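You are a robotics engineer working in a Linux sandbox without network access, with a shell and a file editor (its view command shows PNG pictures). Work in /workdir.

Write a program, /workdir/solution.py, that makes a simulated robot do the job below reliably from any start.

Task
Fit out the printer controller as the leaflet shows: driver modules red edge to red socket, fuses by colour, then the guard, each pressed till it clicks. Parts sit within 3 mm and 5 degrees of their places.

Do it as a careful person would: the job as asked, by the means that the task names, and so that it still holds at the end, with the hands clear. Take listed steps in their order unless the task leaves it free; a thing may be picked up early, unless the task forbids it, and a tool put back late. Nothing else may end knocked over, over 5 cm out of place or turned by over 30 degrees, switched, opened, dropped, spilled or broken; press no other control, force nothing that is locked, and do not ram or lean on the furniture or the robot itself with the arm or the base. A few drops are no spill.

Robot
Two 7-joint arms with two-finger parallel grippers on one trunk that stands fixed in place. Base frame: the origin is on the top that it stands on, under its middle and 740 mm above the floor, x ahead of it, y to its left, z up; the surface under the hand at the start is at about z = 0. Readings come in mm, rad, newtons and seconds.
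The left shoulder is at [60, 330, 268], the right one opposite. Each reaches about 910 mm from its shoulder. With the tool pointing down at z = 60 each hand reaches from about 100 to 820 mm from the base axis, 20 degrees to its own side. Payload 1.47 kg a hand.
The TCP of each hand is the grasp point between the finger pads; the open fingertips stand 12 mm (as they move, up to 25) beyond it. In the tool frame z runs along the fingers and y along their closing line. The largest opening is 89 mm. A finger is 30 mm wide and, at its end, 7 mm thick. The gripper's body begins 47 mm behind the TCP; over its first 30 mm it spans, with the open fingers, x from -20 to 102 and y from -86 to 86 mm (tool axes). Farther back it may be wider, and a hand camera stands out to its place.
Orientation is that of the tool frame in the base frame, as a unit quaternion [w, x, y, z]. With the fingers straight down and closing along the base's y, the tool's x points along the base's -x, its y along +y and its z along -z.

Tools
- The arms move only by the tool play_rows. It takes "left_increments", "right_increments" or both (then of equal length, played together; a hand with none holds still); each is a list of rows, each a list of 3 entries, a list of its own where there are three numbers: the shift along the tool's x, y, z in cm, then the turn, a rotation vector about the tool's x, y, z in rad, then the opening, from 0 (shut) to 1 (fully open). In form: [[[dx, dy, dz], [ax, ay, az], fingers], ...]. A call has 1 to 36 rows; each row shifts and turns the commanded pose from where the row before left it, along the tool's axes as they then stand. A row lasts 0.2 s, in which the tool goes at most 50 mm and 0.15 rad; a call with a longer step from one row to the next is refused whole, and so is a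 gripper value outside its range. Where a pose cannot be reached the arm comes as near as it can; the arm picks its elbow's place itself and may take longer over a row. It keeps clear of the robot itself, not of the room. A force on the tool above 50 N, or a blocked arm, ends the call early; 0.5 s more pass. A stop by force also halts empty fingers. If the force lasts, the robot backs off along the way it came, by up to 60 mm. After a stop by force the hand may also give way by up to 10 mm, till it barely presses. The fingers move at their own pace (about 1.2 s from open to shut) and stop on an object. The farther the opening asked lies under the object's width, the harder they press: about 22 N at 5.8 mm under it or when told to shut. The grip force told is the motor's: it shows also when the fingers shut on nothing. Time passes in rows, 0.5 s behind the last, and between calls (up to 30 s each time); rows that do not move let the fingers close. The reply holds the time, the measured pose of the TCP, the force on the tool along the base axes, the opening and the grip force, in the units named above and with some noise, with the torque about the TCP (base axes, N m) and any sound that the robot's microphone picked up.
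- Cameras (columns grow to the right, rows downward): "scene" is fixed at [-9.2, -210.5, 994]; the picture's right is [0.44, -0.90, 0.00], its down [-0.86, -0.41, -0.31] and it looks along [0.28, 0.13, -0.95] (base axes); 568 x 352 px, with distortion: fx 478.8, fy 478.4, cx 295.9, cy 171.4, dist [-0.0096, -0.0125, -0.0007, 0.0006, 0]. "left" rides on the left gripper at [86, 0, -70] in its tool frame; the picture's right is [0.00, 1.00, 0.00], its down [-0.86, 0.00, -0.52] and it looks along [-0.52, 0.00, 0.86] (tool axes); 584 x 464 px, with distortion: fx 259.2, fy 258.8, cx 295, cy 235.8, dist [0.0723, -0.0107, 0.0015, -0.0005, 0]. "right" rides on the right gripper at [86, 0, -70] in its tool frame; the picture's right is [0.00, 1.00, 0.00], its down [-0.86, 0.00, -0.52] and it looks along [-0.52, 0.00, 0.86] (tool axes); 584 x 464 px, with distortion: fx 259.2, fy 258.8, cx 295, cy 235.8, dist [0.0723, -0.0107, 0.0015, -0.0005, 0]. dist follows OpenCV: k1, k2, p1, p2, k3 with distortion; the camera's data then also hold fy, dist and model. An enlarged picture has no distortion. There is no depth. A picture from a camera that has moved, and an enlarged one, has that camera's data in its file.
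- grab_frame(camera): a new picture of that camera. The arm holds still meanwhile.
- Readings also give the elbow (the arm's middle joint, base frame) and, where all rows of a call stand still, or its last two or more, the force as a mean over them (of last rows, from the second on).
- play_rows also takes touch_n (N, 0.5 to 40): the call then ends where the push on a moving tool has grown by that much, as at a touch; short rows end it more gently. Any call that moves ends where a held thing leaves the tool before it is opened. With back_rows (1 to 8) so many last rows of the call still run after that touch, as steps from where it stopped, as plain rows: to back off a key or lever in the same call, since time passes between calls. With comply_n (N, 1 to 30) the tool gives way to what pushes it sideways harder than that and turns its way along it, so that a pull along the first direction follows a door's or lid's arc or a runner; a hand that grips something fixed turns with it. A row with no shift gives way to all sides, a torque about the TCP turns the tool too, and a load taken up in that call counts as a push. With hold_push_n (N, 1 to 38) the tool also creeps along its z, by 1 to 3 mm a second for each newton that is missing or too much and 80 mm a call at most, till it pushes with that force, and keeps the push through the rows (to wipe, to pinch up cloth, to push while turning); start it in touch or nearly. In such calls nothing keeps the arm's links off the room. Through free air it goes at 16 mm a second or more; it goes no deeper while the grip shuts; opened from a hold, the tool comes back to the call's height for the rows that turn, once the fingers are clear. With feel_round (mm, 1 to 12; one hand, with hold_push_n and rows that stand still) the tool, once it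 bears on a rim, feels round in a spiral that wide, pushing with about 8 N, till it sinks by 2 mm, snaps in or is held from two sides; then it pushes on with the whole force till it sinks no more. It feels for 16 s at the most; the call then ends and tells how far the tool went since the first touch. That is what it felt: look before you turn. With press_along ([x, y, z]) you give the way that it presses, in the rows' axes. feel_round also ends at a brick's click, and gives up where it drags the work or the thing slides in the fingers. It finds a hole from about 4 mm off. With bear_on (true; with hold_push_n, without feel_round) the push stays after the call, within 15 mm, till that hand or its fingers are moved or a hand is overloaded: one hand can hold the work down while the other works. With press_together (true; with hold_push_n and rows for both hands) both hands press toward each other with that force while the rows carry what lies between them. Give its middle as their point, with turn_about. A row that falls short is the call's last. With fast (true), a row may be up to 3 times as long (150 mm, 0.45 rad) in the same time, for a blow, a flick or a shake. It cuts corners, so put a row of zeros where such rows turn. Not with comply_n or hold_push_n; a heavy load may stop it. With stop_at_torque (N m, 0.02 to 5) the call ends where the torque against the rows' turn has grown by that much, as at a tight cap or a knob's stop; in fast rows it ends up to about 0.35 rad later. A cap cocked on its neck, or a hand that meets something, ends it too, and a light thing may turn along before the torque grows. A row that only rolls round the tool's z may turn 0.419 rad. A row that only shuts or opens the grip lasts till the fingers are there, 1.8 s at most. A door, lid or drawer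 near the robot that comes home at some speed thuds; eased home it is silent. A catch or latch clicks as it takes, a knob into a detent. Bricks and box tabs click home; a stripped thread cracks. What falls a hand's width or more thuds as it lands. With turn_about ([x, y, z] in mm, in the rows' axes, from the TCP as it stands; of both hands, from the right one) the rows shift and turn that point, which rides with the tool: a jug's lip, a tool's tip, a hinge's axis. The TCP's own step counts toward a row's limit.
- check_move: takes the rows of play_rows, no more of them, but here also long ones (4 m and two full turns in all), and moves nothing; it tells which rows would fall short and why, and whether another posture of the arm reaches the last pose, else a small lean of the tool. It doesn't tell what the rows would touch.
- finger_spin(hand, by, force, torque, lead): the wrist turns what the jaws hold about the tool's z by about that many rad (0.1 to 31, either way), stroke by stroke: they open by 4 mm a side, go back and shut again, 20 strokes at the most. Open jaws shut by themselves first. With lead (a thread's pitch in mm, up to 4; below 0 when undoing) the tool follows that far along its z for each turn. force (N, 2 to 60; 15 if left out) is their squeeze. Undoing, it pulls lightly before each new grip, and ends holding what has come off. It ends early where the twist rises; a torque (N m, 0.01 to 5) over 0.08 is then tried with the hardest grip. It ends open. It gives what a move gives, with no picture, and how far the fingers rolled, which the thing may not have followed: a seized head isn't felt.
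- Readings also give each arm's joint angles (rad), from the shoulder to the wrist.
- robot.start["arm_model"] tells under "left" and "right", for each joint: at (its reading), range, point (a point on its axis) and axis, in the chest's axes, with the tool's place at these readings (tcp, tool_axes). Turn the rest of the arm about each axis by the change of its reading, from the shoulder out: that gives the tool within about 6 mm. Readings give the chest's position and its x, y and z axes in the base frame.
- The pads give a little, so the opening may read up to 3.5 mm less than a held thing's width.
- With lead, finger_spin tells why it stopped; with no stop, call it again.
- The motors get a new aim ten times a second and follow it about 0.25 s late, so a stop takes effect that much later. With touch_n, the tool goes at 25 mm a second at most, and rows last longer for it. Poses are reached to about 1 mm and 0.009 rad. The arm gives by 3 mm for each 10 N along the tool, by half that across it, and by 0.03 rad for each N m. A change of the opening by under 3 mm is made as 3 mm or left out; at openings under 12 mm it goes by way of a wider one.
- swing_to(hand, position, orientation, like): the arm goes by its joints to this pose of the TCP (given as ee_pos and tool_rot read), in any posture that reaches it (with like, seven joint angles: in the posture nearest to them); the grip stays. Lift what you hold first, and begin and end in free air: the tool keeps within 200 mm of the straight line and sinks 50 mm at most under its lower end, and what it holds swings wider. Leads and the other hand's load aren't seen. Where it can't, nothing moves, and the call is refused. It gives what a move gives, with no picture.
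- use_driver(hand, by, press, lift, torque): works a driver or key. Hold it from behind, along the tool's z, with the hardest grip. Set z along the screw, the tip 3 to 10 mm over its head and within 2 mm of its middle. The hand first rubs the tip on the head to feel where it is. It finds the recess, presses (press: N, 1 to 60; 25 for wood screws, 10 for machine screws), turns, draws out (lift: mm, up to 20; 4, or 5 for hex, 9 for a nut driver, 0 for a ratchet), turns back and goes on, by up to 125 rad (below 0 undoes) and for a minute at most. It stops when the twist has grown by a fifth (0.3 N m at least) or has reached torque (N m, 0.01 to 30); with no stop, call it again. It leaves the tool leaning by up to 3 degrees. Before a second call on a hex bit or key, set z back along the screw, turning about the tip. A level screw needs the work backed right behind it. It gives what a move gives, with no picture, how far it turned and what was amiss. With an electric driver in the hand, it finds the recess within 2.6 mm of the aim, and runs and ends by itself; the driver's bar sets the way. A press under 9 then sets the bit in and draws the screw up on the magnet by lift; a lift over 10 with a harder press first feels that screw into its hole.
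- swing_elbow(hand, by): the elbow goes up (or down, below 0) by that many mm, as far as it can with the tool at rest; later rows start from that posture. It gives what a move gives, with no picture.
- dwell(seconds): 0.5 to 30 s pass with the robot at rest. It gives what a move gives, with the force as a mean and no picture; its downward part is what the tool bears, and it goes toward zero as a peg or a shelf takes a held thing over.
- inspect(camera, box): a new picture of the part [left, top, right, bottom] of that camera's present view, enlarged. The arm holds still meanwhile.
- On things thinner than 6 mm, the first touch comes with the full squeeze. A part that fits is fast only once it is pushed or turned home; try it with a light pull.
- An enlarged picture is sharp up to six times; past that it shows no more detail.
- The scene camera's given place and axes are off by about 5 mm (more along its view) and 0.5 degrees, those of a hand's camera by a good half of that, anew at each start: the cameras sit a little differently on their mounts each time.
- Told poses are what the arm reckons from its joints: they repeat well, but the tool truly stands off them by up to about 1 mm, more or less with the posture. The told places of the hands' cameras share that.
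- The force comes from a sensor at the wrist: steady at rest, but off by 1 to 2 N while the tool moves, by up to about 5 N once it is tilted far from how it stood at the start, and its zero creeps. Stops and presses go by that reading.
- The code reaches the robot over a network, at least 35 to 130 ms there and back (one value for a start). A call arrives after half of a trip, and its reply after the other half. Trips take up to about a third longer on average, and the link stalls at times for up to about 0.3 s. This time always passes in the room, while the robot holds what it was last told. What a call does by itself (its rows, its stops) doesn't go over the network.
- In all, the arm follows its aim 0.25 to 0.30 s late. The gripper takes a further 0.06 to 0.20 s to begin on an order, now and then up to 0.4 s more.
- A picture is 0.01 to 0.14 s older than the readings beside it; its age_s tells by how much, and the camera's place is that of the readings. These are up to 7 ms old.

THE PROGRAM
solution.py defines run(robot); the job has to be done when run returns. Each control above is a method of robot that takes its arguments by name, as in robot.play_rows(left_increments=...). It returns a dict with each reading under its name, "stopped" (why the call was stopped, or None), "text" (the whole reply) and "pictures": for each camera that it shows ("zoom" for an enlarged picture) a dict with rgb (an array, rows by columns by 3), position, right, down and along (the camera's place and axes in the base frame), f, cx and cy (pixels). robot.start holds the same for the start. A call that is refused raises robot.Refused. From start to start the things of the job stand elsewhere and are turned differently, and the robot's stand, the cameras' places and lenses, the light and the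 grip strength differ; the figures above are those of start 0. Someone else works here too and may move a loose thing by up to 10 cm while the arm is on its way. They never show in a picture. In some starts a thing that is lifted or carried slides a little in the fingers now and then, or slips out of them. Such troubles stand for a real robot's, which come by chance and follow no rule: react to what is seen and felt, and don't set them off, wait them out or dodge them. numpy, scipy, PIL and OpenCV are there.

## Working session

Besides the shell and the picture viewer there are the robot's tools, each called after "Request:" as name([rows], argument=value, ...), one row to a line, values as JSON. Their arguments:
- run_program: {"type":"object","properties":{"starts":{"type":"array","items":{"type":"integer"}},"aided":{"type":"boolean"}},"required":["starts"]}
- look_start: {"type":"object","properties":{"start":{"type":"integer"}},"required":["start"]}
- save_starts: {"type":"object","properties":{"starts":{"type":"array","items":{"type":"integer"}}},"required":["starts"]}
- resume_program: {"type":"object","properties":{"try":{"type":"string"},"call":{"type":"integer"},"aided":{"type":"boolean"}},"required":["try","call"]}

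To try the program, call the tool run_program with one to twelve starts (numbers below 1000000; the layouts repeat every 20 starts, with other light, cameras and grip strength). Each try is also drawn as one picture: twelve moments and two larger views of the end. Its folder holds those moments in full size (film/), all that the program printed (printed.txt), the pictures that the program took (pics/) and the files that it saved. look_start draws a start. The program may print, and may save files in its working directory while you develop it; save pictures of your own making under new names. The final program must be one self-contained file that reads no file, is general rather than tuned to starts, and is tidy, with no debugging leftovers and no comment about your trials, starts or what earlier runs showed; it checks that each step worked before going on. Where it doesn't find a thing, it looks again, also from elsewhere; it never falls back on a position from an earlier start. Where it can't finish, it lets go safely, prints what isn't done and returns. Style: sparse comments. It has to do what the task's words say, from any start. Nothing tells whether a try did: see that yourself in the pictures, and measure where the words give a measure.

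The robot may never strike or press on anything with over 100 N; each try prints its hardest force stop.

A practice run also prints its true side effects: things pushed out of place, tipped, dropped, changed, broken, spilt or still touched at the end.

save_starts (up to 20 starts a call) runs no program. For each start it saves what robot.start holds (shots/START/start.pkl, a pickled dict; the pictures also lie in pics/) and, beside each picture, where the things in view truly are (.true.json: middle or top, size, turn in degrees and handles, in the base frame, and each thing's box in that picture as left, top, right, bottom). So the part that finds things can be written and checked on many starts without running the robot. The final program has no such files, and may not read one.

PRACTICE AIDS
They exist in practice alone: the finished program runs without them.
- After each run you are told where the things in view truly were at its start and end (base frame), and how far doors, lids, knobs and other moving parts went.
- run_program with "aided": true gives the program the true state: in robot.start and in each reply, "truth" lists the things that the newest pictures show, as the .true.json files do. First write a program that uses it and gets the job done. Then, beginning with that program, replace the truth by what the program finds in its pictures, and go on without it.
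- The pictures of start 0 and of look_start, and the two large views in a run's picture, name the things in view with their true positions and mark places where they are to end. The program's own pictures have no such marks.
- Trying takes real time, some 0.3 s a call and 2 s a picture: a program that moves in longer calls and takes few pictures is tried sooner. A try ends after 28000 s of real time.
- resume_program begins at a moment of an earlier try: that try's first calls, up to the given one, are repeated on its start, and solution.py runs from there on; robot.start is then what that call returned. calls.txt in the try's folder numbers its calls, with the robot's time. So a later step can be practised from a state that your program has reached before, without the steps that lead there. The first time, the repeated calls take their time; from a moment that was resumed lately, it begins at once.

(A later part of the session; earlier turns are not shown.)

```bash
cd /workdir/dev; cat p3_vis.py; cat build.sh x_common.py x6.py x7.py x_res.py x12.py x10.py
```

```text
# ---------------------------------------------------------------- vision

def ramp(value, low, high):
    return np.clip((value - low) / (high - low), 0, 1)


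def colours(rgb):
    """How much each pixel looks like each colour, from 0 to 1. The table counts as neutral grey."""
    r, g, b = cv2.split(cv2.GaussianBlur(rgb, (0, 0), 1.0))

    def over(p, q):
        return (p - q) / (p + q + 10)

    warm, yellow = over(r, g), over(g, b)
    low, high = np.minimum(np.minimum(r, g), b), np.maximum(np.maximum(r, g), b)
    return {"blue": ramp(over(b, r), 0.1, 0.22) * ramp(over(b, g), 0.04, 0.12),
            "gold": ramp(yellow, 0.3, 0.42) * ramp(warm, 0.35, 0.27) * ramp(warm, -0.03, 0.04),
            "red": ramp(warm, 0.18, 0.3) * ramp(yellow - 0.15 * warm, 0.16, 0.06),
            "green": ramp(over(g, np.maximum(r, b)), 0.06, 0.16),
            "orange": ramp(warm, 0.24, 0.32) * ramp(yellow, 0.08, 0.18),
            "wood": ramp(over(r, b), 0.12, 0.2) * ramp(yellow, 0.42, 0.34) * ramp(warm, 0.28, 0.22),
            "plain": ramp(over(high, low), 0.27, 0.17),
            "paper": ramp(over(r, b), 0.025, 0.05) * ramp(over(high, low), 0.18, 0.13) * ramp(low, 45, 65),
            "light": high / np.median(high)}


def balance(view):
    """Gains that make the table, the largest plain surface, neutral."""
    plain = view.rgb[(view.colour["plain"] > 0.9) & (view.colour["light"] > 0.6)]
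    return 1 / np.median(plain / (plain.mean(1, keepdims=True) + 0.01), 0)


class View:
    """An enlarged picture, its camera's pose, and the shapes that stand in the way of sight."""

    def __init__(self, picture, camera, gains, screens):
        self.pose, self.f, self.middle = camera, picture["f"], np.array([picture["cx"], picture["cy"]])
        self.rgb = (picture["rgb"] * gains).astype(np.float32)
        self.size = np.array(self.rgb.shape[1::-1])
        self.soft = cv2.GaussianBlur(np.sqrt(self.rgb / 255), (0, 0), 0.8)
        self.colour = colours(self.rgb)
        self.screens, self.maps, self.depth, self.slack = list(screens), None, None, 0

    @property
    def eye(self):
        return self.pose[:3, 3]

    def past(self, shapes, slack=0):
        """The same view with more in the way, and with colours counted up to `slack` mm off."""
        view = copy.copy(self)
        view.screens, view.maps, view.slack = self.screens + list(shapes), None, slack
        return view

    def project(self, points):
        q = (points - self.eye) @ self.pose[:3, :3]
        return q[..., :2] / np.maximum(q[..., 2:], 1) * self.f + self.middle

    def ray(self, pixels):
        flat = (np.asarray(pixels, float) - self.middle) / self.f
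        return unit(np.concatenate([flat, np.ones_like(flat[..., :1])], -1) @ self.pose[:3, :3].T)

    def inside(self, pixels, margin=0):
        return ((pixels >= margin) & (pixels <= self.size - 1 - margin)).all(-1)

    def clear(self, points):
        ways = unit(self.eye - points)
        return first_hit(points, ways, self.screens) > norm(points - self.eye, axis=1)

    def uncovered(self, shapes, depth=np.inf):
        """1 for each pixel in which none of the shapes lies nearer than `depth`, else 0."""
        rows, columns = np.arange(2, self.size[1], 4), np.arange(2, self.size[0], 4)
        rays = self.ray(grid(rows, columns)[:, ::-1])
        free = first_hit(np.tile(self.eye, (len(rays), 1)), rays, shapes) >= depth
        return cv2.resize(free.reshape(len(rows), -1).astype(np.float32), tuple(self.size))

    def paint_maps(self, depth):
        """Per paint, the evidence of each pixel; none where something nearer than `depth` hides it."""
        if self.maps is None:
            c, scale, self.depth = self.colour, self.f / depth, depth
            dark = ramp(c["light"], 0.75, 0.5)
            maps = {k: 2 * c[k] - 1 for k in ("blue", "gold", "red", "orange", "wood", "paper")}
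            maps.update({"not " + k: -3 * c[k] for k in ("green", "wood", "paper")})
            maps["green"] = c["green"] - 0.2
            maps["black"] = c["plain"] * (0.3 + 1.2 * dark) - 0.8
            maps["grey"] = c["plain"] * (1.1 - 0.3 * dark) - 0.8
            maps["pins"] = np.minimum(1, 3.5 * cv2.GaussianBlur(c["gold"], (0, 0), 0.8 * scale)) - 0.5
            free, reach = self.uncovered(self.screens, depth), np.ones([2 * round(self.slack * scale) + 1] * 2)
            stack = [cv2.dilate(cv2.GaussianBlur(maps[k], (0, 0), max(0.7, 0.3 * scale)), reach) * free
                     for k in PAINTS]
            self.maps = np.pad(np.stack(stack), ((0, 1), (1, 1), (1, 1)))
        return self.maps

    def contrast(self):
        """How much each pixel stands out from plain surroundings."""
        around = cv2.medianBlur(self.rgb.clip(0, 255).astype(np.uint8), 61).astype(np.float32)
        return colours(around)["plain"] * ramp(np.abs(self.rgb - around).max(2) / (around.max(2) + 10), 0.25, 0.45)

    def blobs(self, colours, known, ground):
        """Areas and places of the patches that the known shapes do not explain: of these colours, or of any."""
        free = self.uncovered(known)
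        masks, least, gap = ([self.colour[name] for name in colours], 8, 3) if colours else ([self.contrast()], 180, 7)
        for mask in masks:
            mask = cv2.morphologyEx((mask * free > 0.5).astype(np.uint8), cv2.MORPH_CLOSE, np.ones((gap, gap)))
            _, _, stats, middles = cv2.connectedComponentsWithStats(mask)
            rays = self.ray(middles[1:])
            runs = first_hit(np.tile(self.eye, (len(rays), 1)), rays, ground) - 10
            areas = stats[1:, cv2.CC_STAT_AREA] * (runs / self.f) ** 2
            yield from (blob for blob in zip(areas, self.eye + rays * runs[:, None]) if least < blob[0] < 2500)


def spots(views, colours, near, known):
    """For each colour that all the views see round `near`, the point where they see most of it."""
    steps, frees, found = grid(*[np.arange(-18, 19, 2)] * 3), [view.uncovered(known) for view in views], {}
    for colour in colours:
        votes = np.exp(-(steps ** 2).sum(1) / 900)
        for view, free in zip(views, frees):
            blurred = cv2.GaussianBlur(view.colour[colour] * free, (0, 0), 3.5 * view.f / norm(near - view.eye))
            votes = votes * cv2.remap(blurred, view.project(near + steps)[None].astype(np.float32), None, 1)[0]
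        if votes.max() > 0.04 ** len(views):
            found[colour] = near + steps[votes.argmax()]
    return found


def paint_score(model, poses, views):
    total = np.zeros(len(poses))
    for view in views:
        local = (inv(view.pose) @ poses).astype(np.float32)
        centres = local[:, :3, :3] @ model.centre + local[:, :3, 3]
        maps = view.paint_maps(np.median(norm(centres, axis=1)))
        area = np.ones(len(poses)) if len(model.marks) else (view.depth / norm(centres, axis=1)) ** 2
        ways = np.einsum("nji,nj->ni", local[:, :3, :3], unit(centres))
        for k in range(0, len(poses), 500):
            part, seen = local[k:k + 500], model.seen_from(ways[k:k + 500])
            q = seen[..., :3] @ part[:, :3, :3].transpose(0, 2, 1) + part[:, None, :3, 3]
            at = np.clip(q[..., :2] / np.maximum(q[..., 2:], 1) * view.f + view.middle + 1.5, 0, view.size + 1)
            at = at.astype(int)
            total[k:k + 500] += area[k:k + 500] * maps[seen[..., 3].astype(int), at[..., 1], at[..., 0]].sum(1)
    return total * model.grain


def climb(model, T, views, spread, rounds=7, count=120):
    """The pose near T whose paints agree best with the pictures. Rows of `spread` are search steps."""
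    for k in range(rounds):
        steps = rng.normal(size=(count, len(spread))) @ spread * 0.72 ** k
        steps[0] = 0
        scores = paint_score(model, nudge(T, steps, model.centre), views)
        T = nudge(T, steps[np.argsort(-scores)[:count // 12]].mean(0), model.centre)
    return T, paint_score(model, T[None], views)[0]


def edge_matches(model, T, view, reach):
    """Model edge points, the picture's edges within `reach` mm of them, and how many were sought."""
    points, along = model.contour(apply(inv(T), view.eye), reach)
    world = apply(T, points)
    scale = view.f / norm(apply(T, model.centre) - view.eye)
    span = max(2, round(reach * scale))
    at = view.project(world)
    way = view.project(world + along @ T[:3, :3].T) - at
    ok = view.inside(at, span + 3) & (norm(way, axis=1) > 0.3 * scale) & view.clear(world)
    points, at, way = points[ok], at[ok], unit(way[ok])
    normal = way[:, ::-1] * (-1, 1)
    if not len(at):
        return points, at, normal, 0
    steps = np.arange(-span - 2, span + 3)
    profile = 0
    for slide in (-0.25 * scale, 0, 0.25 * scale):
        where = (at[:, None] + steps[:, None] * normal[:, None] + slide * way[:, None]).astype(np.float32)
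        profile = profile + cv2.remap(view.soft, where, None, cv2.INTER_LINEAR) / 3
    slope = norm(profile[:, 2:] - profile[:, :-2], axis=2) / 2
    peak = (slope[:, 1:-1] >= slope[:, 2:]) & (slope[:, 1:-1] > slope[:, :-2])
    best = (np.minimum(slope[:, 1:-1], 0.05) * peak * np.exp(-1.5 * (steps[2:-2] / span) ** 2)).argmax(1)
    rows = np.arange(len(best))
    before, top, after = (slope[rows, best + k] for k in range(3))
    offset = steps[2:-2][best] + 0.5 * (before - after) / np.minimum(before - 2 * top + after, -1e-6)
    ok = (top > 0.012) & peak[rows, best]
    return points[ok], (at + offset[:, None] * normal)[ok], normal[ok], len(at)


def fit_edges(model, T, views, reaches=(1.2, 0.8, 0.6, 0.4, 0.3), free=np.eye(6), firmness=1e-3):
    """T refined on the pictures' edges, and the share of the model's edges that they bear out."""
    start = T
    for reach in reaches:
        matches = [edge_matches(model, T, view, reach) for view in views]
        for _ in range(3):
            rows, misses, pixel = [], [], []
            for view, (points, at, normal, _) in zip(views, matches):
                world = apply(T, points)
                across = unit(np.cross(view.ray(at), view.ray(at + normal[:, ::-1] * (1, -1))))
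                rows.append(np.c_[across, np.cross(world - apply(T, model.centre), across)] @ free.T)
                misses.append(((view.eye - world) * across).sum(1))
                pixel.append(norm(world - view.eye, axis=1) / view.f)
            rows, misses, pixel = map(np.concatenate, (rows, misses, pixel))
            weights = 1 / (1 + (3 * misses / reach) ** 2) ** 2
            drift = np.r_[apply(T, model.centre) - apply(start, model.centre),
                          turn_vector(T[:3, :3] @ start[:3, :3].T)]
            prior = free * (firmness * np.array([1, 1, 1, 100, 100, 100]))
            step = np.linalg.solve((rows.T * weights) @ rows + prior @ free.T,
                                   (rows.T * weights) @ misses - prior @ drift)
            T = nudge(T, step @ free, model.centre)
    sought = sum(match[3] for match in matches)
    return T, (np.abs(misses) < 0.06 + 0.7 * pixel).sum() / max(sought, 60)


def search_steps(model, T, view, size):
    depth = unit(apply(T, model.centre) - view.eye)
    return np.vstack([np.diag([1.3, 1.3, 1.3, 0.12, 0.12, 0.12]), [*(5 * depth), 0, 0, 0]]) * size


def settle(model, T, views, size=1.0):
    """A part's pose near T and its share of edges."""
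    T = climb(model, T, views, search_steps(model, T, views[0], size))[0]
    T = fit_edges(model, T, views, np.geomspace(model.span / 50, 0.5, model.span // 15))[0]
    return T, np.mean([fit_edges(model, T, [view], (0.5, 0.3), firmness=5)[1] for view in views])


def way_round(model, T, views):
    """T or T after half a turn, whichever the paints bear out, and its paint score."""
    both = np.stack([T, T @ HALF_TURN])
    scores = paint_score(model, both, views)
    return both[scores.argmax()], scores.max() / len(views)


def distinct(poses, scores, count, gap):
    """The best poses that lie more than that many mm or degrees apart."""
    chosen = []
    for k in np.argsort(-scores)[:400]:
        if len(chosen) < count and all(max(apart(poses[k], other)) > gap for other in chosen):
            chosen.append(poses[k])
    return chosen


def find_part(model, near, views):
    """The pose, share of edges and paint score of a part in any attitude whose colour is seen at `near`."""
    across, pull = 0.01 * EYE, 0.01 * model.attitudes @ model.centre
    for view in views:
        way = unit(near - view.eye)
        seen = model.seen_from(way @ model.attitudes)
        own = seen[..., 3:] == PAINTS.index(model.colour)
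        middles = ((seen[..., :3] * own).sum(1) + model.centre) / (own.sum(1) + 1)
        flat = EYE - np.outer(way, way)
        across, pull = across + flat, pull + np.einsum("nij,nj->ni", model.attitudes, middles) @ flat
    poses = pose(model.attitudes, near - pull @ inv(across))
    chosen = distinct(poses, paint_score(model, poses, [view.past([], 0.8) for view in views]), 12, 28)
    rough = [climb(model, T, views, search_steps(model, T, views[0], 1.2), 5, 96) for T in chosen]
    rough.sort(key=lambda found: -found[1])
    finds = []
    for k in range(8):
        if k < 5 or 0.4 < max(finds, key=merit)[1] < 0.8:
            T, share = settle(model, rough[k % len(rough)][0] if k < 5 else max(finds, key=merit)[0], views, 0.6)
            T, score = way_round(model, T, views)
            finds.append((T, share, score))
    return max(finds, key=merit)


def merit(found):
    return found[1] * max(found[2], 0) ** 0.5


def refit(model, T, views, spread, enough=0.85, tries=8, **options):
    """fit_edges from T and, while that falls short, from poses round it."""
    best = T, -1
    for k in range(tries):
        start = nudge(T, rng.normal(size=len(spread)) @ spread * min(k, 1), model.centre)
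        best = max(best, fit_edges(model, start, views, **options), key=lambda fit: fit[1])
        if best[1] >= enough:
            break
    return best


def track(model, T, views, slides):
    """A part's pose near T and its share of edges. It may have moved by some of the steps in `slides`."""
    best = fit_edges(model, T, views, firmness=5)
    for size in (0.3, 0.6, 1, 2):
        if best[1] < 0.78:
            found = fit_edges(model, climb(model, T, views, slides * size, 5, 72)[0], views, firmness=5)
            best = found if found[1] > best[1] + 0.07 else best
    return best


LEVEL, UPRIGHT = np.eye(6)[[0, 1, 5]], np.eye(6)[[0, 1, 2, 5]]


def locate(model, views):
    """Where a big thing lies on the table: its pose, its share of edges and its paint score."""
    turns = turn(np.outer(rad(np.arange(0, 360, 9)), Z))
    poses = pose(turns[:, None], grid(np.arange(120, 620, 14), np.arange(-480, 360, 14), [0])).reshape(-1, 4, 4)
    poses = poses @ LYING[model]
    rough = distinct(poses, paint_score(model, poses, [view.past([], 7) for view in views]), 10, 30)
    spread = LEVEL * (1, 1, 0, 0, 0, 0.01)
    near = [view.past([], 2.5) for view in views]
    rough = [climb(model, climb(model, T, near, 8 * spread)[0], views, 2 * spread, 4) for T in rough]
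    rough.sort(key=lambda found: -found[1])
    fits = [(*refit(model, T, views, 1.5 * spread, 0.7, reaches=(5, 3, 2, 1.5, 1), free=LEVEL), score)
            for T, score in rough[:4]]
    return max(fits, key=merit)
#!/bin/bash
# build.sh [extra files] -> /workdir/solution.py
cd /workdir/dev; cat p[0-9]_*.py "$@" > ../solution.py


import pickle
_n=[0]
LOG=open('log.txt','w',buffering=1) if __import__('os').getcwd()!='/workdir/dev' else __import__('sys').stdout
def keep(name,obj):
    pickle.dump(obj,open(f'{_n[0]:03d}_{name}.pkl','wb')); _n[0]+=1
class Spy:
    def __init__(s,robot): s.r=robot; s.start=robot.start; s.Refused=robot.Refused; s.truth={}; s.last=robot.start; s.n=0; s.seen={}
    def __getattr__(s,k):
        def f(**a):
            r=getattr(s.r,k)(**a); s.n+=1
            if k in('inspect','grab_frame'):
                keep('zoom',dict(s.last,**r,camera=a['camera'])); s.truth=r.get('truth')
                for t in s.truth or []: s.seen[(t['name'],tuple(t['centre']))]=t
            elif k!='check_move':
                s.last=r; side='left' if 'left_increments' in a or a.get('hand')=='left' else 'right'
                o={x:y for x,y in a.items() if 'increments' not in x}
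                extra={k:v for k,v in r.items() if not k.startswith(('left','right','chest','truth','text','pictures','time','stopped','arm_model'))}
                print(f"[{s.n}] {side[0]} {len(a.get(side+'_increments',[]))} {o or ''} t={r['time']:.1f} p={r[side+'_ee_pos']} w={r[side+'_width']}/{r[side+'_grip_force']:.0f} F={r[side+'_wrist_force']} el={r[side+'_elbow'][2]:.0f} q={np.round(r[side+'_joint angles'],1).tolist()} {r['stopped'] or ''} {extra or ''}",file=LOG)
            else:
                bad=[v for x,v in r.items() if 'fall short' in x and v]
                if bad: print(f'[{s.n}] check: {str(bad)[:200]}',file=LOG)
            return r
        return f
def show(T): return f"{T[:3,3].round(2)} r{np.degrees(turn_vector(T[:3,:3])).round(2)}"
def state(j,name='state'):
    f=lambda ts:[(t.model.name,t.pose) for t in ts]
    pickle.dump(dict(big=f(j.big.values()),loose=f(j.loose),fitted=f(j.fitted.values()),mounts={a.side:(a.mount,a.gains) for a in (j.left,j.right)}),open(name+'.pkl','wb'))
NAMES={'blue module':'blue driver module','gold module':'gold driver module','red fuse':'red blade fuse','blue fuse':'blue blade fuse','orange guard':'board guard','controller':'printer controller','board':'module board','leaflet':'controller leaflet'}
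def compare(j,r):
    out=[]
    for t in j.things():
        c=apply(t.pose,corners(np.vstack([t.model.solid,t.model.glass]))).reshape(-1,3)
        l=corners(t.model.solid).reshape(-1,3); c=apply(t.pose,(l.min(0)+l.max(0))/2)
        if t.model is LEAFLET: c=apply(t.pose,[0,148.5,0])
        if t.model in (CONTROLLER,BOARD): c=t.centre
        cand=[x for x in r.seen.values() if x['name']==NAMES[t.model.name]]
        if not cand: out.append(f'{t.model.name} ?'); continue
        x=min(cand,key=lambda x:norm(c-x['centre']))
        out.append(f"{t.model.name} {(c-x['centre']).round().astype(int).tolist()} {angle(t.pose[:3,2],Z):.0f}/{x['tilt']}")
    print('; '.join(out), '| missing',[m.name for m in j.missing()])
np.set_printoptions(suppress=True)
_tr=[]
def trace(cls,name,fmt=lambda a,r:''):
    f=getattr(cls,name)
    def g(self,*a,**k):
        import time
        t=time.time(); print(f'> {name} z#{_n[0]}',file=LOG)
        try: r=f(self,*a,**k)
        except Trouble as e:
            if not hasattr(e,'told'): _tr.append(str(e))
            if len(_tr)>3 and len(set(_tr[-4:]))==1 and 'seen' in _tr[-1]: print('ABORT',e); raise SystemExit
            if not hasattr(e,'told'): e.told=1; print(f'!!! TROUBLE in {name}: {e} z#{_n[0]-1}',file=LOG); state(self,f'trouble{_n[0]}')
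            raise
        print(f'< {name} {time.time()-t:.0f}s {fmt(self,a,r)}',file=LOG); return r
    setattr(cls,name,g)
def spy_fn(name,fmt):
    f=globals()[name]
    def g(*a,**k):
        r=f(*a,**k); s=fmt(a,k,r)
        if s: print('   '+s+f' zoom#{_n[0]-1}',file=LOG)
        return r
    globals()[name]=g
_d=lambda a,f:f'{a[0].name} {f[1]:.2f} d={(apply(f[0],a[0].centre)-apply(a[1],a[0].centre)).round(2)} {apart(f[0],a[1])[1]:.1f}deg'
spy_fn('find_part',lambda a,k,f:f'find {a[0].name} {len(a[2])} {a[1].round()} {f[1]:.2f} {f[2]:.0f} tilt {angle(f[0][:3,2],Z):.0f}')
spy_fn('refit',lambda a,k,f:'refit '+_d(a,f) if k.get('firmness')==3 else '')
spy_fn('track',lambda a,k,f:'track '+_d(a,f))
spy_fn('locate',lambda a,k,f:f'locate {a[0].name} {f[1]:.2f} {f[2]:.0f} {f[0][:3,3].round()}')
def fplan(j,a,r):
    state(j,f'plan{_n[0]}')
    if not r: return 'NONE'
    part,g,aim=r; l,t=j.arm.posture(part.pose@inv(g.pose))
    print(f'   grip force {j.arm.reply[j.arm.side+"_grip_force"]}',file=LOG) if 0 else 0
    return f'{part.model.name} at {part.centre.round()} tilt {angle(part.pose[:3,2],Z):.0f} -> {aim[0]} axis {g.hold.axis} w {g.hold.size[g.hold.axis]} open {g.opening} lean {np.degrees(norm(l)):.0f} twist {np.degrees(t):.0f} hold at {apply(g.pose,g.hold.centre).round(1)} phi {angle(g.pose[:3,2],-Z):.0f}'
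trace(Job,'plan',fplan)
for n in ('survey','pick','deliver','insert','stand_fuse','lay','calibrate','put_aside','secure','take','recover','use','drag'): trace(Job,n,lambda j,a,r:'')
trace(Job,'line_up',lambda j,a,r:f'miss {(r-j.held.pose)[:3,3].round(2)} {apart(r,j.held.pose)[1]:.1f}deg')
trace(Job,'check_held',lambda j,a,r:f'G {apply(j.held.local,j.course.grip.hold.centre).round(1)} turned {apart(j.held.local,j.course.grip.pose)[1]:.1f}')
trace(Job,'is_home',lambda j,a,r:f'{r} off {(j.fitted[a[0]].local[:3,3]-a[0]).round(2)} tilt {angle(j.fitted[a[0]].local[:3,2],Z):.1f}')
_h=Job.height_over
def _ho(j,p):
    r=_h(j,p); print(f'   height {r:.2f}',file=LOG); return r
Job.height_over=_ho
_run=run
def run(robot):
    import time
    r=Spy(robot); t0=time.time(); jobs=[]
    init=Job.__init__
    def keep_job(j,*a): init(j,*a); jobs.append(j)
    Job.__init__=keep_job
    _run(r); j=jobs[0]
    state(j)
    print(f'{time.time()-t0:.0f}s real, {j.arm.reply["time"]:.0f}s sim, {_n[0]} pictures')

MODELS={m.name:m for m in (CONTROLLER,BOARD,LEAFLET,GUARD,BLUE_MODULE,GOLD_MODULE,RED_FUSE,BLUE_FUSE)}
def restore(r,path,side):
    st=pickle.load(open('/workdir/runs/'+path+'.pkl','rb')); j=Job(r); j.arm=getattr(j,side)
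    for n,T in st['big']: j.big[MODELS[n]]=Thing(MODELS[n],T)
    for a in (j.left,j.right): a.mount,a.gains=st['mounts'][a.side]; a.opening=a.width
    j.loose=[Thing(MODELS[n],T) for n,T in st['loose']]
    c=j.big[CONTROLLER]
    for n,T in st['fitted']:
        seat=min([s for m,s in STEPS],key=lambda s:norm(apply(c.pose,s)-T[:3,3])); j.fitted[seat]=Thing(MODELS[n],T,c)
    return j

def run(robot):
    r=Spy(robot); j=restore(r,'029_start56/plan76','left')
    print(j.fit(RED_FUSE,HOLDERS[0]),j.fit(BLUE_FUSE,HOLDERS[1]),j.fit(GUARD,GUARD_SEAT)); j.finish()


import re
def run(robot):
    j=Scene(robot); L,R=j.left,j.right; out=open('map.txt','w',buffering=1)
    j.park(); j.arm=L; j.travel(L.tool(np.array([380.,0,300]),0)); j.arm=R
    for name in ('e60','e120','swing','swing2'):
        if name[0]=='e':
            r=robot.swing_elbow(hand='right',by=-60); R.read(r); print(r['text'][:300],file=out)
        else:
            goal=(0.9,-0.8,-1.7,1.9,-0.7,1.2,-1.0) if name=='swing' else (1.5,-0.9,-1.9,1.7,-0.8,1.3,-1.0)
            for joints in np.linspace(R.joints,goal,4)[1:]:
                T=R.tool_at(joints)
                try: R.read(robot.swing_to(hand='right',position=T[:3,3].tolist(),like=joints.tolist(),orientation=np.roll(Rotation.from_matrix(T[:3,:3]).as_quat(),1).tolist()))
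                except robot.Refused as e: print('refused',e,file=out)
        print(name,R.pose[:3,3],R.pose[:3,2].round(2),np.round(R.joints,2),R.reply['right_elbow'],file=out)
        for w,lean in ((20,0),(88,0),(20,18)):
            L.jaws(w); L.play(L.still(4))
            for z in (75,140):
                if lean and z>75: continue
                for b in (20,55):
                    u=np.array([np.cos(rad(b)),np.sin(rad(b)),0]); row=[]
                    for h in range(-240,121,30):
                        Rm=turn(np.cross(Z,u)*rad(lean))@turn(Z*(rad(h)+np.pi))@DOWN
                        P=lambda r:pose(Rm,np.array([60,-330,z])+u*r)
                        hs=np.linspace(-45,h,5)
                        pre=[pose(turn(Z*(rad(a)+np.pi))@DOWN,(380,-50,200)) for a in hs[1:]]+[P(290)]
                        rows=L.rows(pre,400,1.2); n=len(rows)
                        rows=L.rows(pre+[P(r) for r in range(283,94,-7)],400,1.2)
                        r=robot.check_move(left_increments=rows).get('left hand would fall short')
                        if not r: row.append('  ok '); continue
                        m=re.search(r'\(row (\d+): ([^;]*)',str(r)); k=int(m.group(1))
                        row.append(f"{290-7*(k-n):4d}{'o' if 'other' in m.group(2) else 'b' if 'body' in m.group(2) else 'j' if 'joint' in m.group(2) else '?'}" if k>n else '  -- ')
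                    print(f'w{w} z{z:3d} b{b}',' '.join(row),'lean',lean,file=out)
    R.aim=R.pose
    print(j.travel(R.tool(np.array([300,-190,330.]),rad(60))) if j.travel(R.tool(np.array([290,-560,330.]),0)) else None,np.round(R.joints,2),file=out)
```

```bash
cd /workdir/runs/034_start70; ls | grep -v zoom | head -80; grep -n -E "^(< plan|!!!|> drag|< is_home)" log.txt | cut -c1-220 | head -50; cat printed.txt | head -30
```

```text
calls.txt
film
film.png
log.txt
pics
plan101.pkl
plan106.pkl
plan111.pkl
plan117.pkl
plan122.pkl
plan127.pkl
plan132.pkl
plan137.pkl
plan142.pkl
plan147.pkl
plan154.pkl
plan159.pkl
plan164.pkl
plan170.pkl
plan175.pkl
plan180.pkl
plan185.pkl
plan191.pkl
plan197.pkl
plan202.pkl
plan207.pkl
plan212.pkl
plan217.pkl
plan222.pkl
plan227.pkl
plan232.pkl
plan237.pkl
plan242.pkl
plan247.pkl
plan252.pkl
plan263.pkl
plan268.pkl
plan274.pkl
plan279.pkl
plan284.pkl
plan297.pkl
plan302.pkl
plan308.pkl
plan31.pkl
plan313.pkl
plan318.pkl
plan323.pkl
plan328.pkl
plan341.pkl
plan347.pkl
plan353.pkl
plan358.pkl
plan36.pkl
plan363.pkl
plan368.pkl
plan381.pkl
plan394.pkl
plan42.pkl
plan47.pkl
plan52.pkl
plan58.pkl
plan63.pkl
plan75.pkl
plan80.pkl
printed.txt
solution.py
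state.pkl
trouble253.pkl
trouble287.pkl
trouble330.pkl
trouble370.pkl
trouble383.pkl
trouble64.pkl
trouble9.pkl
22:!!! TROUBLE in calibrate: the controller does not look the same from all sides z#8
81:< plan 11s blue module at [245.  73.  16.] tilt 98 -> stand axis 1 w 15.0 open 24.0 lean 58 twist -26 hold at [-5.   0.  27.5] phi 40
130:< plan 2s blue module at [389. 241.  17.] tilt 0 -> seat axis 1 w 15.0 open 24.0 lean 0 twist 55 hold at [ 0.   0.  21.5] phi 0
194:< is_home 10s True off [ 0.03  0.13 -0.55] tilt 0.3
200:< plan 24s blue module at [151. -36.   7.] tilt 180 -> lay axis 1 w 20.4 open 29.4 lean 20 twist 80 hold at [ 0.   0.  21.5] phi 160
237:< plan 7s blue module at [389. 240.   7.] tilt 98 -> stand axis 1 w 15.0 open 24.0 lean 58 twist 76 hold at [-9.   0.  27.5] phi 40
277:< plan 2s blue module at [390. 241.  17.] tilt 0 -> seat axis 1 w 15.0 open 24.0 lean 5 twist 55 hold at [ 0.   0.  22.2] phi 5
336:< is_home 16s True off [ 0.03  0.08 -0.41] tilt 1.0
342:< plan 8s blue module at [257. -62.   7.] tilt 96 -> lay axis 1 w 20.4 open 29.4 lean 1 twist -16 hold at [-5.   0.  18.5] phi 95
379:< plan 4s blue module at [383. 277.   7.] tilt 96 -> stand axis 1 w 15.0 open 24.0 lean 56 twist 64 hold at [-5.   0.  27.5] phi 40
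388:!!! TROUBLE in pick: the left arm was stopped: stopped in row 7 (left hand): the held thing left the tool; the commanded pose is now the measured one z#63
417:< plan 3s blue module at [381. 274.   7.] tilt 95 -> stand axis 1 w 15.0 open 24.0 lean 60 twist 65 hold at [-9.   0.  27.5] phi 35
455:< plan 2s blue module at [390. 240.  17.] tilt 1 -> seat axis 1 w 15.0 open 24.0 lean 1 twist 123 hold at [ 0.   0.  22.2] phi 0
528:< is_home 11s True off [ 0.02  0.08 -0.44] tilt 0.9
556:< plan 9s gold module at [156.  87.   8.] tilt 98 -> lay axis 1 w 20.4 open 29.4 lean 3 twist 24 hold at [ 0.   0.  19.2] phi 95
596:< plan 3s gold module at [391. 293.   6.] tilt 98 -> stand axis 1 w 15.0 open 24.0 lean 58 twist -93 hold at [-9.   0.  27.5] phi 40
636:< plan 13s gold module at [389. 286.  18.] tilt 0 -> stand axis 1 w 15.0 open 24.0 lean 5 twist 89 hold at [ 0.   0.  22.2] phi 5
680:< plan 17s gold module at [389. 286.  17.] tilt 3 -> stand axis 1 w 15.0 open 24.0 lean 3 twist 54 hold at [-5.   0.  22.2] phi 0
720:< plan 12s gold module at [391. 240.  16.] tilt 1 -> stand axis 1 w 15.0 open 24.0 lean 1 twist 89 hold at [ 0.   0.  22.2] phi 0
760:< plan 15s gold module at [390. 240.  17.] tilt 2 -> stand axis 1 w 15.0 open 24.0 lean 6 twist -125 hold at [ 0.   0.  22.2] phi 5
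802:< plan 15s gold module at [390. 241.  17.] tilt 1 -> stand axis 1 w 15.0 open 24.0 lean 6 twist 54 hold at [-5.   0.  22.2] phi 5
844:< plan 12s gold module at [390. 241.  16.] tilt 1 -> stand axis 1 w 15.0 open 24.0 lean 1 twist -90 hold at [-5.   0.  21.5] phi 0
886:< plan 12s gold module at [392. 241.  17.] tilt 1 -> stand axis 1 w 15.0 open 24.0 lean 1 twist 88 hold at [ 0.   0.  21.5] phi 0
928:< plan 15s gold module at [390. 241.  17.] tilt 2 -> stand axis 1 w 15.0 open 24.0 lean 4 twist -56 hold at [-5.   0.  22.2] phi 5
972:< plan 16s gold module at [390. 285.  17.] tilt 2 -> stand axis 1 w 15.0 open 24.0 lean 12 twist -56 hold at [-5.   0.  23.7] phi 10
1012:< plan 15s gold module at [390. 240.  17.] tilt 1 -> stand axis 1 w 15.0 open 24.0 lean 1 twist 90 hold at [ 5.   0.  21.5] phi 0
1052:< plan 17s gold module at [390. 240.  17.] tilt 0 -> stand axis 1 w 15.0 open 24.0 lean 5 twist 54 hold at [-5.  0. 23.] phi 5
1094:< plan 14s gold module at [392. 239.  16.] tilt 2 -> stand axis 1 w 15.0 open 24.0 lean 2 twist 55 hold at [ 0.   0.  21.5] phi 0
1135:< plan 14s gold module at [392. 285.  17.] tilt 2 -> stand axis 1 w 15.0 open 24.0 lean 9 twist 124 hold at [ 0.   0.  23.7] phi 10
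1178:< plan 13s gold module at [390. 240.  17.] tilt 3 -> stand axis 1 w 15.0 open 24.0 lean 8 twist 55 hold at [ 0.  0. 23.] phi 10
1219:< plan 13s gold module at [388. 239.  17.] tilt 2 -> stand axis 1 w 15.0 open 24.0 lean 4 twist 55 hold at [ 0.   0.  22.2] phi 5
1261:< plan 15s gold module at [390. 241.  17.] tilt 2 -> stand axis 1 w 15.0 open 19.5 lean 17 twist 53 hold at [ 0.   0.  25.2] phi 15
1303:< plan 15s gold module at [391. 241.  17.] tilt 1 -> stand axis 1 w 15.0 open 24.0 lean 9 twist 55 hold at [ 0.  0. 23.] phi 10
1352:< plan 11s gold module at [390. 240.  17.] tilt 0 -> stand axis 1 w 15.0 open 24.0 lean 5 twist -56 hold at [ 0.   0.  22.2] phi 5
1394:< plan 12s gold module at [389. 241.  17.] tilt 0 -> stand axis 1 w 15.0 open 24.0 lean 5 twist -56 hold at [ 0.   0.  22.2] phi 5
1435:< plan 10s gold module at [389. 241.  17.] tilt 1 -> stand axis 1 w 15.0 open 24.0 lean 1 twist 56 hold at [ 5.   0.  21.5] phi 0
1475:< plan 8s gold module at [389. 240.  17.] tilt 1 -> stand axis 1 w 15.0 open 24.0 lean 1 twist -91 hold at [ 5.   0.  22.2] phi 0
1516:< plan 11s gold module at [390. 285.  17.] tilt 1 -> stand axis 1 w 15.0 open 24.0 lean 1 twist -126 hold at [ 5.   0.  23.7] phi 0
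1556:< plan 12s gold module at [390. 240.  18.] tilt 1 -> stand axis 0 w 12.0 open 21.0 lean 1 twist 34 hold at [-5.   0.  24.4] phi 0
1598:< plan 12s gold module at [389. 285.  17.] tilt 0 -> stand axis 1 w 15.0 open 24.0 lean 0 twist -125 hold at [-5.   0.  21.5] phi 0
1638:< plan 13s gold module at [390. 239.  17.] tilt 1 -> stand axis 1 w 15.0 open 24.0 lean 6 twist 54 hold at [-5.   0.  22.2] phi 5
1677:< plan 12s gold module at [390. 239.  16.] tilt 3 -> stand axis 1 w 15.0 open 24.0 lean 12 twist 87 hold at [-5.   0.  23.7] phi 15
1718:< plan 9s gold module at [389. 240.  17.] tilt 1 -> stand axis 0 w 12.0 open 21.0 lean 5 twist -1 hold at [-5.   0.  22.2] phi 5
1760:< plan 13s gold module at [389. 286.  17.] tilt 1 -> stand axis 1 w 15.0 open 24.0 lean 1 twist 125 hold at [ 5.   0.  22.2] phi 0
1772:!!! TROUBLE in pick: the left arm was stopped: stopped in row 7 (left hand): the held thing left the tool; the commanded pose is now the measured one z#252
1803:< plan 14s gold module at [387. 287.  17.] tilt 1 -> stand axis 1 w 15.0 open 19.5 lean 6 twist -56 hold at [ 5.  0. 23.] phi 5
1842:< plan 10s gold module at [390. 239.  16.] tilt 2 -> stand axis 1 w 15.0 open 19.5 lean 3 twist 89 hold at [ 0.   0.  22.2] phi 5
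1887:< plan 14s gold module at [389. 285.  17.] tilt 1 -> stand axis 1 w 15.0 open 24.0 lean 4 twist -56 hold at [-5.   0.  22.2] phi 5
1929:< plan 13s gold module at [390. 285.  17.] tilt 3 -> stand axis 1 w 15.0 open 24.0 lean 3 twist -55 hold at [-5.   0.  23.7] phi 0
1970:< plan 11s gold module at [390. 286.  16.] tilt 2 -> stand axis 1 w 15.0 open 24.0 lean 7 twist -91 hold at [ 0.  0. 23.] phi 5
trying again: the controller does not look the same from all sides
trying again: the left arm was stopped: stopped in row 7 (left hand): the held thing left the tool; the commanded pose is now the measured one
trying again: the left arm was stopped: stopped in row 7 (left hand): the held thing left the tool; the commanded pose is now the measured one
trying again: the gold module met something as it was set down
trying again: the left arm was stopped: stopped in row 12 (left hand): the held thing left the tool; the commanded pose is now the measured one
trying again: the left arm was stopped: stopped in row 8 (left hand): the held thing left the tool; the commanded pose is now the measured one
trying again: the left arm was stopped: stopped in row 5 (left hand): the held thing left the tool; the commanded pose is now the measured one
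Not done: gold module, red fuse, blue fuse, orange guard
3799s real, 3614s sim, 399 pictures
```

```bash
cd /workdir/runs/034_start70; grep -n "check:" log.txt | cut -c1-260 | sed -n 1,40p; cat /workdir/dev/t_common.py; cat /workdir/dev/ed.py
```

```text
34:[42] check: ['row 2, 3, 4, 5, 6, 7, 8, 9, 10 (row 2: the arm would meet the other arm; short by 5.0 mm and 0.227 rad; another posture of the arm reaches the last pose)']
35:[43] check: ['row 2, 3, 4, 5, 6, 7, 8, 9, 10 (row 2: the arm would meet the other arm; short by 6.0 mm and 0.436 rad; another posture of the arm reaches the last pose)']
36:[44] check: ['row 2, 3, 4, 5, 6, 7, 8, 9 (row 2: the arm would meet the other arm; short by 2.0 mm and 0.105 rad; no clear posture reaches the last pose from here; it does with the tool turned by [-0.419, 0.297, 
37:[45] check: ['row 2, 3, 4, 5, 6, 7, 8, 9, 10 (row 2: the arm would meet the other arm; short by 6.0 mm and 0.332 rad; another posture of the arm reaches the last pose)']
39:[49] check: ['row 3, 4, 5, 6, 7, 8, 9 (row 3: the arm would meet the other arm; short by 1.0 mm and 0.227 rad; another posture of the arm reaches the last pose)']
78:[99] check: ['row 18, 19, 20 (row 18: joint 3, 7 at its end (1 is at the shoulder); short by 14.0 mm and 0.157 rad; another posture of the arm reaches the last pose)']
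79:[100] check: ['row 18, 19, 20 (row 18: joint 3, 7 at its end (1 is at the shoulder); short by 13.0 mm and 0.157 rad; another posture of the arm reaches the last pose)']
80:[101] check: ['row 16 (row 16: joint 5 at its end (1 is at the shoulder); short by 23.0 mm and 0.209 rad; another posture of the arm reaches the last pose)']
97:[113] check: ['row 8, 9, 10 (row 8: joint 3, 7 at its end (1 is at the shoulder); short by 10.0 mm and 0.122 rad; another posture of the arm reaches the last pose)']
98:[114] check: ['row 5 (row 5: joint 5 at its end (1 is at the shoulder); short by 4.0 mm and 0.035 rad; another posture of the arm reaches the last pose)']
99:[115] check: ['row 8, 9, 10 (row 8: joint 3, 7 at its end (1 is at the shoulder); short by 14.0 mm and 0.157 rad; another posture of the arm reaches the last pose)']
100:[116] check: ['row 9, 10 (row 9: joint 3, 7 at its end (1 is at the shoulder); short by 26.0 mm and 0.367 rad; another posture of the arm reaches the last pose)']
188:[180] check: ['row 7, 8, 9, 10 (row 7: the arm would meet the other arm; short by 6.0 mm and 0.227 rad; no clear posture reaches the last pose from here; it does with the tool turned by [-0.524, -0.07, 0.0] rad ab
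328:[274] check: ['row 5, 6, 7, 8, 9 (row 5: the arm would meet the other arm; short by 3.0 mm and 0.017 rad; no clear posture reaches the last pose from here; it does with the tool turned by [-0.524, -0.052, 0.0] rad
329:[275] check: ['row 4, 5, 6, 7, 8, 9, 10 (row 4: the arm would meet the other arm; short by 7.0 mm and 0.227 rad; another posture of the arm reaches the last pose)']
332:[279] check: ['row 5, 6, 7, 8, 9, 10 (row 5: the arm would meet the other arm; short by 3.0 mm and 0.175 rad; no clear posture reaches the last pose from here; it does with the tool turned by [-0.087, 0.524, 0.0] 
520:[420] check: ['row 3, 4, 5, 6, 7, 8, 9, 10 (row 3: the arm would meet the other arm; short by 10.0 mm and 0.401 rad; no clear posture reaches the last pose from here; it does with the tool turned by [-0.192, 0.175
521:[421] check: ['row 6, 7, 8, 9 (row 6: the arm would meet the other arm; short by 9.0 mm and 0.122 rad; no clear posture reaches the last pose from here; it does with the tool turned by [-0.227, 0.122, 0.0] rad abo
524:[425] check: ['row 4, 5, 6, 7, 8, 9, 10 (row 4: the arm would meet the other arm; short by 5.0 mm and 0.262 rad; no clear posture reaches the last pose from here)']
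534:[429] check: ['row 2, 3, 4, 5, 6, 7, 8, 9, 10 (row 2: the arm would meet the other arm; short by 35.0 mm and 0.332 rad; another posture of the arm reaches the last pose)']
634:[520] check: ['row 19, 20 (row 19: the arm would meet the other arm; short by 10.0 mm and 0.035 rad; another posture of the arm reaches the last pose)']
635:[521] check: ['row 19, 20 (row 19: the arm would meet the other arm; short by 21.0 mm and 0.14 rad; no clear posture reaches the last pose from here; it does with the tool turned by [-0.262, 0.052, 0.0] rad about 
677:[553] check: ['row 19, 20 (row 19: the arm would meet the other arm; short by 24.0 mm and 0.14 rad; no clear posture reaches the last pose from here; it does with the tool turned by [-0.262, 0.052, -0.017] rad abo
678:[554] check: ['row 19, 20 (row 19: the arm would meet the other arm; short by 17.0 mm and 0.087 rad; no clear posture reaches the last pose from here; it does with the tool turned by [-0.227, -0.14, 0.0] rad about
679:[555] check: ['row 19, 20 (row 19: the arm would meet the other arm; short by 27.0 mm and 0.157 rad; no clear posture reaches the last pose from here; it does with the tool turned by [-0.227, -0.14, 0.0] rad about
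718:[583] check: ['row 19, 20 (row 19: the arm would meet the other arm; short by 18.0 mm and 0.07 rad; no clear posture reaches the last pose from here; it does with the tool turned by [-0.227, -0.14, 0.0] rad about 
719:[584] check: ['row 19, 20 (row 19: the arm would meet the other arm; short by 22.0 mm and 0.157 rad; no clear posture reaches the last pose from here; it does with the tool turned by [-0.262, 0.052, 0.0] rad about
757:[611] check: ['row 19, 20 (row 19: the arm would meet the other arm; short by 15.0 mm and 0.087 rad; no clear posture reaches the last pose from here; it does with the tool turned by [-0.227, -0.14, 0.0] rad about
758:[612] check: ['row 19, 20 (row 19: the arm would meet the other arm; short by 19.0 mm and 0.122 rad; no clear posture reaches the last pose from here; it does with the tool turned by [-0.262, 0.052, 0.0] rad about
759:[613] check: ['row 19, 20 (row 19: the arm would meet the other arm; short by 26.0 mm and 0.175 rad; no clear posture reaches the last pose from here; it does with the tool turned by [-0.227, -0.14, 0.0] rad about
799:[642] check: ['row 19, 20 (row 19: the arm would meet the other arm; short by 18.0 mm and 0.017 rad; no clear posture reaches the last pose from here; it does with the tool turned by [-0.227, -0.14, 0.0] rad about
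800:[643] check: ['row 19, 20 (row 19: the arm would meet the other arm; short by 19.0 mm and 0.017 rad; no clear posture reaches the last pose from here; it does with the tool turned by [-0.262, 0.052, 0.0] rad about
801:[644] check: ['row 19, 20 (row 19: the arm would meet the other arm; short by 38.0 mm and 0.017 rad; no clear posture reaches the last pose from here; it does with the tool turned by [-0.227, -0.14, 0.0] rad about
840:[672] check: ['row 19, 20 (row 19: the arm would meet the other arm; short by 16.0 mm and 0.035 rad; no clear posture reaches the last pose from here; it does with the tool turned by [-0.227, -0.14, 0.0] rad about
841:[673] check: ['row 19, 20 (row 19: the arm would meet the other arm; short by 20.0 mm and 0.035 rad; no clear posture reaches the last pose from here; it does with the tool turned by [-0.262, 0.052, 0.0] rad about
842:[674] check: ['row 19, 20 (row 19: the arm would meet the other arm; short by 32.0 mm and 0.07 rad; no clear posture reaches the last pose from here; it does with the tool turned by [-0.052, -0.262, 0.017] rad abo
843:[675] check: ['row 19, 20 (row 19: the arm would meet the other arm; short by 42.0 mm and 0.087 rad; no clear posture reaches the last pose from here; it does with the tool turned by [-0.454, -0.279, -0.035] rad a
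883:[704] check: ['row 19, 20 (row 19: the arm would meet the other arm; short by 16.0 mm and 0.035 rad; no clear posture reaches the last pose from here; it does with the tool turned by [-0.227, -0.14, 0.0] rad about
884:[705] check: ['row 19, 20 (row 19: the arm would meet the other arm; short by 23.0 mm and 0.035 rad; no clear posture reaches the last pose from here; it does with the tool turned by [-0.262, 0.052, -0.017] rad ab
885:[706] check: ['row 19, 20 (row 19: the arm would meet the other arm; short by 36.0 mm and 0.07 rad; no clear posture reaches the last pose from here; it does with the tool turned by [-0.262, 0.052, 0.0] rad about 
import sys,glob,pickle,time,os
sys.path.insert(0,'/workdir/dev')
for _p in sorted(glob.glob('/workdir/dev/p[0-9]_*.py')): exec(compile(open(_p).read(),_p,'exec'))
from show import grid as mosaic, load
def L(s,name,k=0):
    f=sorted(glob.glob(f'/workdir/runs/00[56]_start{s}/*_{name}.pkl'))
    f=[x for x in f if not '005_start30' in x][k]
    r=pickle.load(open(f,'rb')); return r,list(r['pictures'].values())[0]
def start_of(s): return pickle.load(open(sorted(glob.glob(f'/workdir/runs/00[56]_start{s}/start.pkl'))[-1],'rb'))
def overlay(v,items,up=1,crop=None):
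    im=cv2.resize((255*(np.clip(v.rgb,0,255)/255.)**0.7).astype(np.uint8),None,fx=up,fy=up,interpolation=cv2.INTER_CUBIC)
    for m,T in items:
        P=apply(T,m.contour(apply(inv(T),v.eye))[0]); P=P[v.clear(P)]
        for x,y in (v.project(P)+.5)*up-.5:
            if abs(x)<5000 and abs(y)<5000: cv2.circle(im,(int(round(x)),int(round(y))),1,(0,255,255),-1)
    if crop: 
        h,w=im.shape[:2]; im=im[int(h*crop):int(h*(1-crop)),int(w*crop):int(w*(1-crop))]
    return np.ascontiguousarray(im)
exec(open('/workdir/dev/x_common.py').read())
def toolpose(r,side='left'): return pose(Rotation.from_quat(np.roll(r[side+'_tool_rot'],-1)).as_matrix(),r[side+'_ee_pos'])
def mkview(r,p=None,side='left',mount=MOUNT,gains=1.0):
    p=p or list(r['pictures'].values())[0]; T=toolpose(r,side)
    return View(p,T@mount,gains,[(T,sight_boxes(r[side+"_width"]))])
M0=MOUNT@pose(turn(rad([0.01,-0.21,0.14])),[-0.37,1.86,1.86])
MODELS={m.name:m for m in (CONTROLLER,BOARD,LEAFLET,GUARD,BLUE_MODULE,GOLD_MODULE,RED_FUSE,BLUE_FUSE)}
class Fake:
    Refused=KeyError
    def __init__(s,start): s.start=start
def scene_of(run,name='state',cls=None):
    d=glob.glob(f'/workdir/runs/{run}*')[0]; st=pickle.load(open(f'{d}/{name}.pkl','rb'))
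    j=(cls or Scene)(Fake(load(run,0)[0])); j.arm=j.left
    for n,T in st['big']: j.big[MODELS[n]]=Thing(MODELS[n],T)
    for a in (j.left,j.right): a.mount,a.gains=st['mounts'][a.side]
    j.found=[Thing(MODELS[n],T) for n,T in st['loose']]
    return j
def rv(j,run,i):
    r,p=load(run,i); a=j.left if r['camera']=='left' else j.right
    return mkview(r,p,a.side,a.mount,a.gains)
def truth_near(run,i,model,T):
    l=corners(model.bulk).reshape(-1,3); c=apply(T,(l.min(0)+l.max(0))/2)
    x=min([t for t in load(run,i)[0]['truth'] if 'driver' in t['name'] or 'fuse' in t['name'] or t['name']=='board guard'],key=lambda t:norm(c-t['centre']))
    good=x['name']==NAMES[model.name] and norm((c-x['centre'])-(0,0,.8))<1.8 and abs(angle(T[:3,2],Z)-x['tilt'])<3
    return good,f"{x['name']} {(c-x['centre']).round().astype(int).tolist()} {angle(T[:3,2],Z):.0f}/{x['tilt']}"
def sub(fn,*pairs):
    s=open(fn).read()
    for a,b in pairs:
        if isinstance(a,tuple):
            i=s.index(a[0]); k=s.index(a[1],i) if a[1] else len(s); s=s[:i]+b+s[k:]
        else:
            assert s.count(a)==1,(fn,a,s.count(a)); s=s.replace(a,b)
    open(fn,'w').write(s)
```

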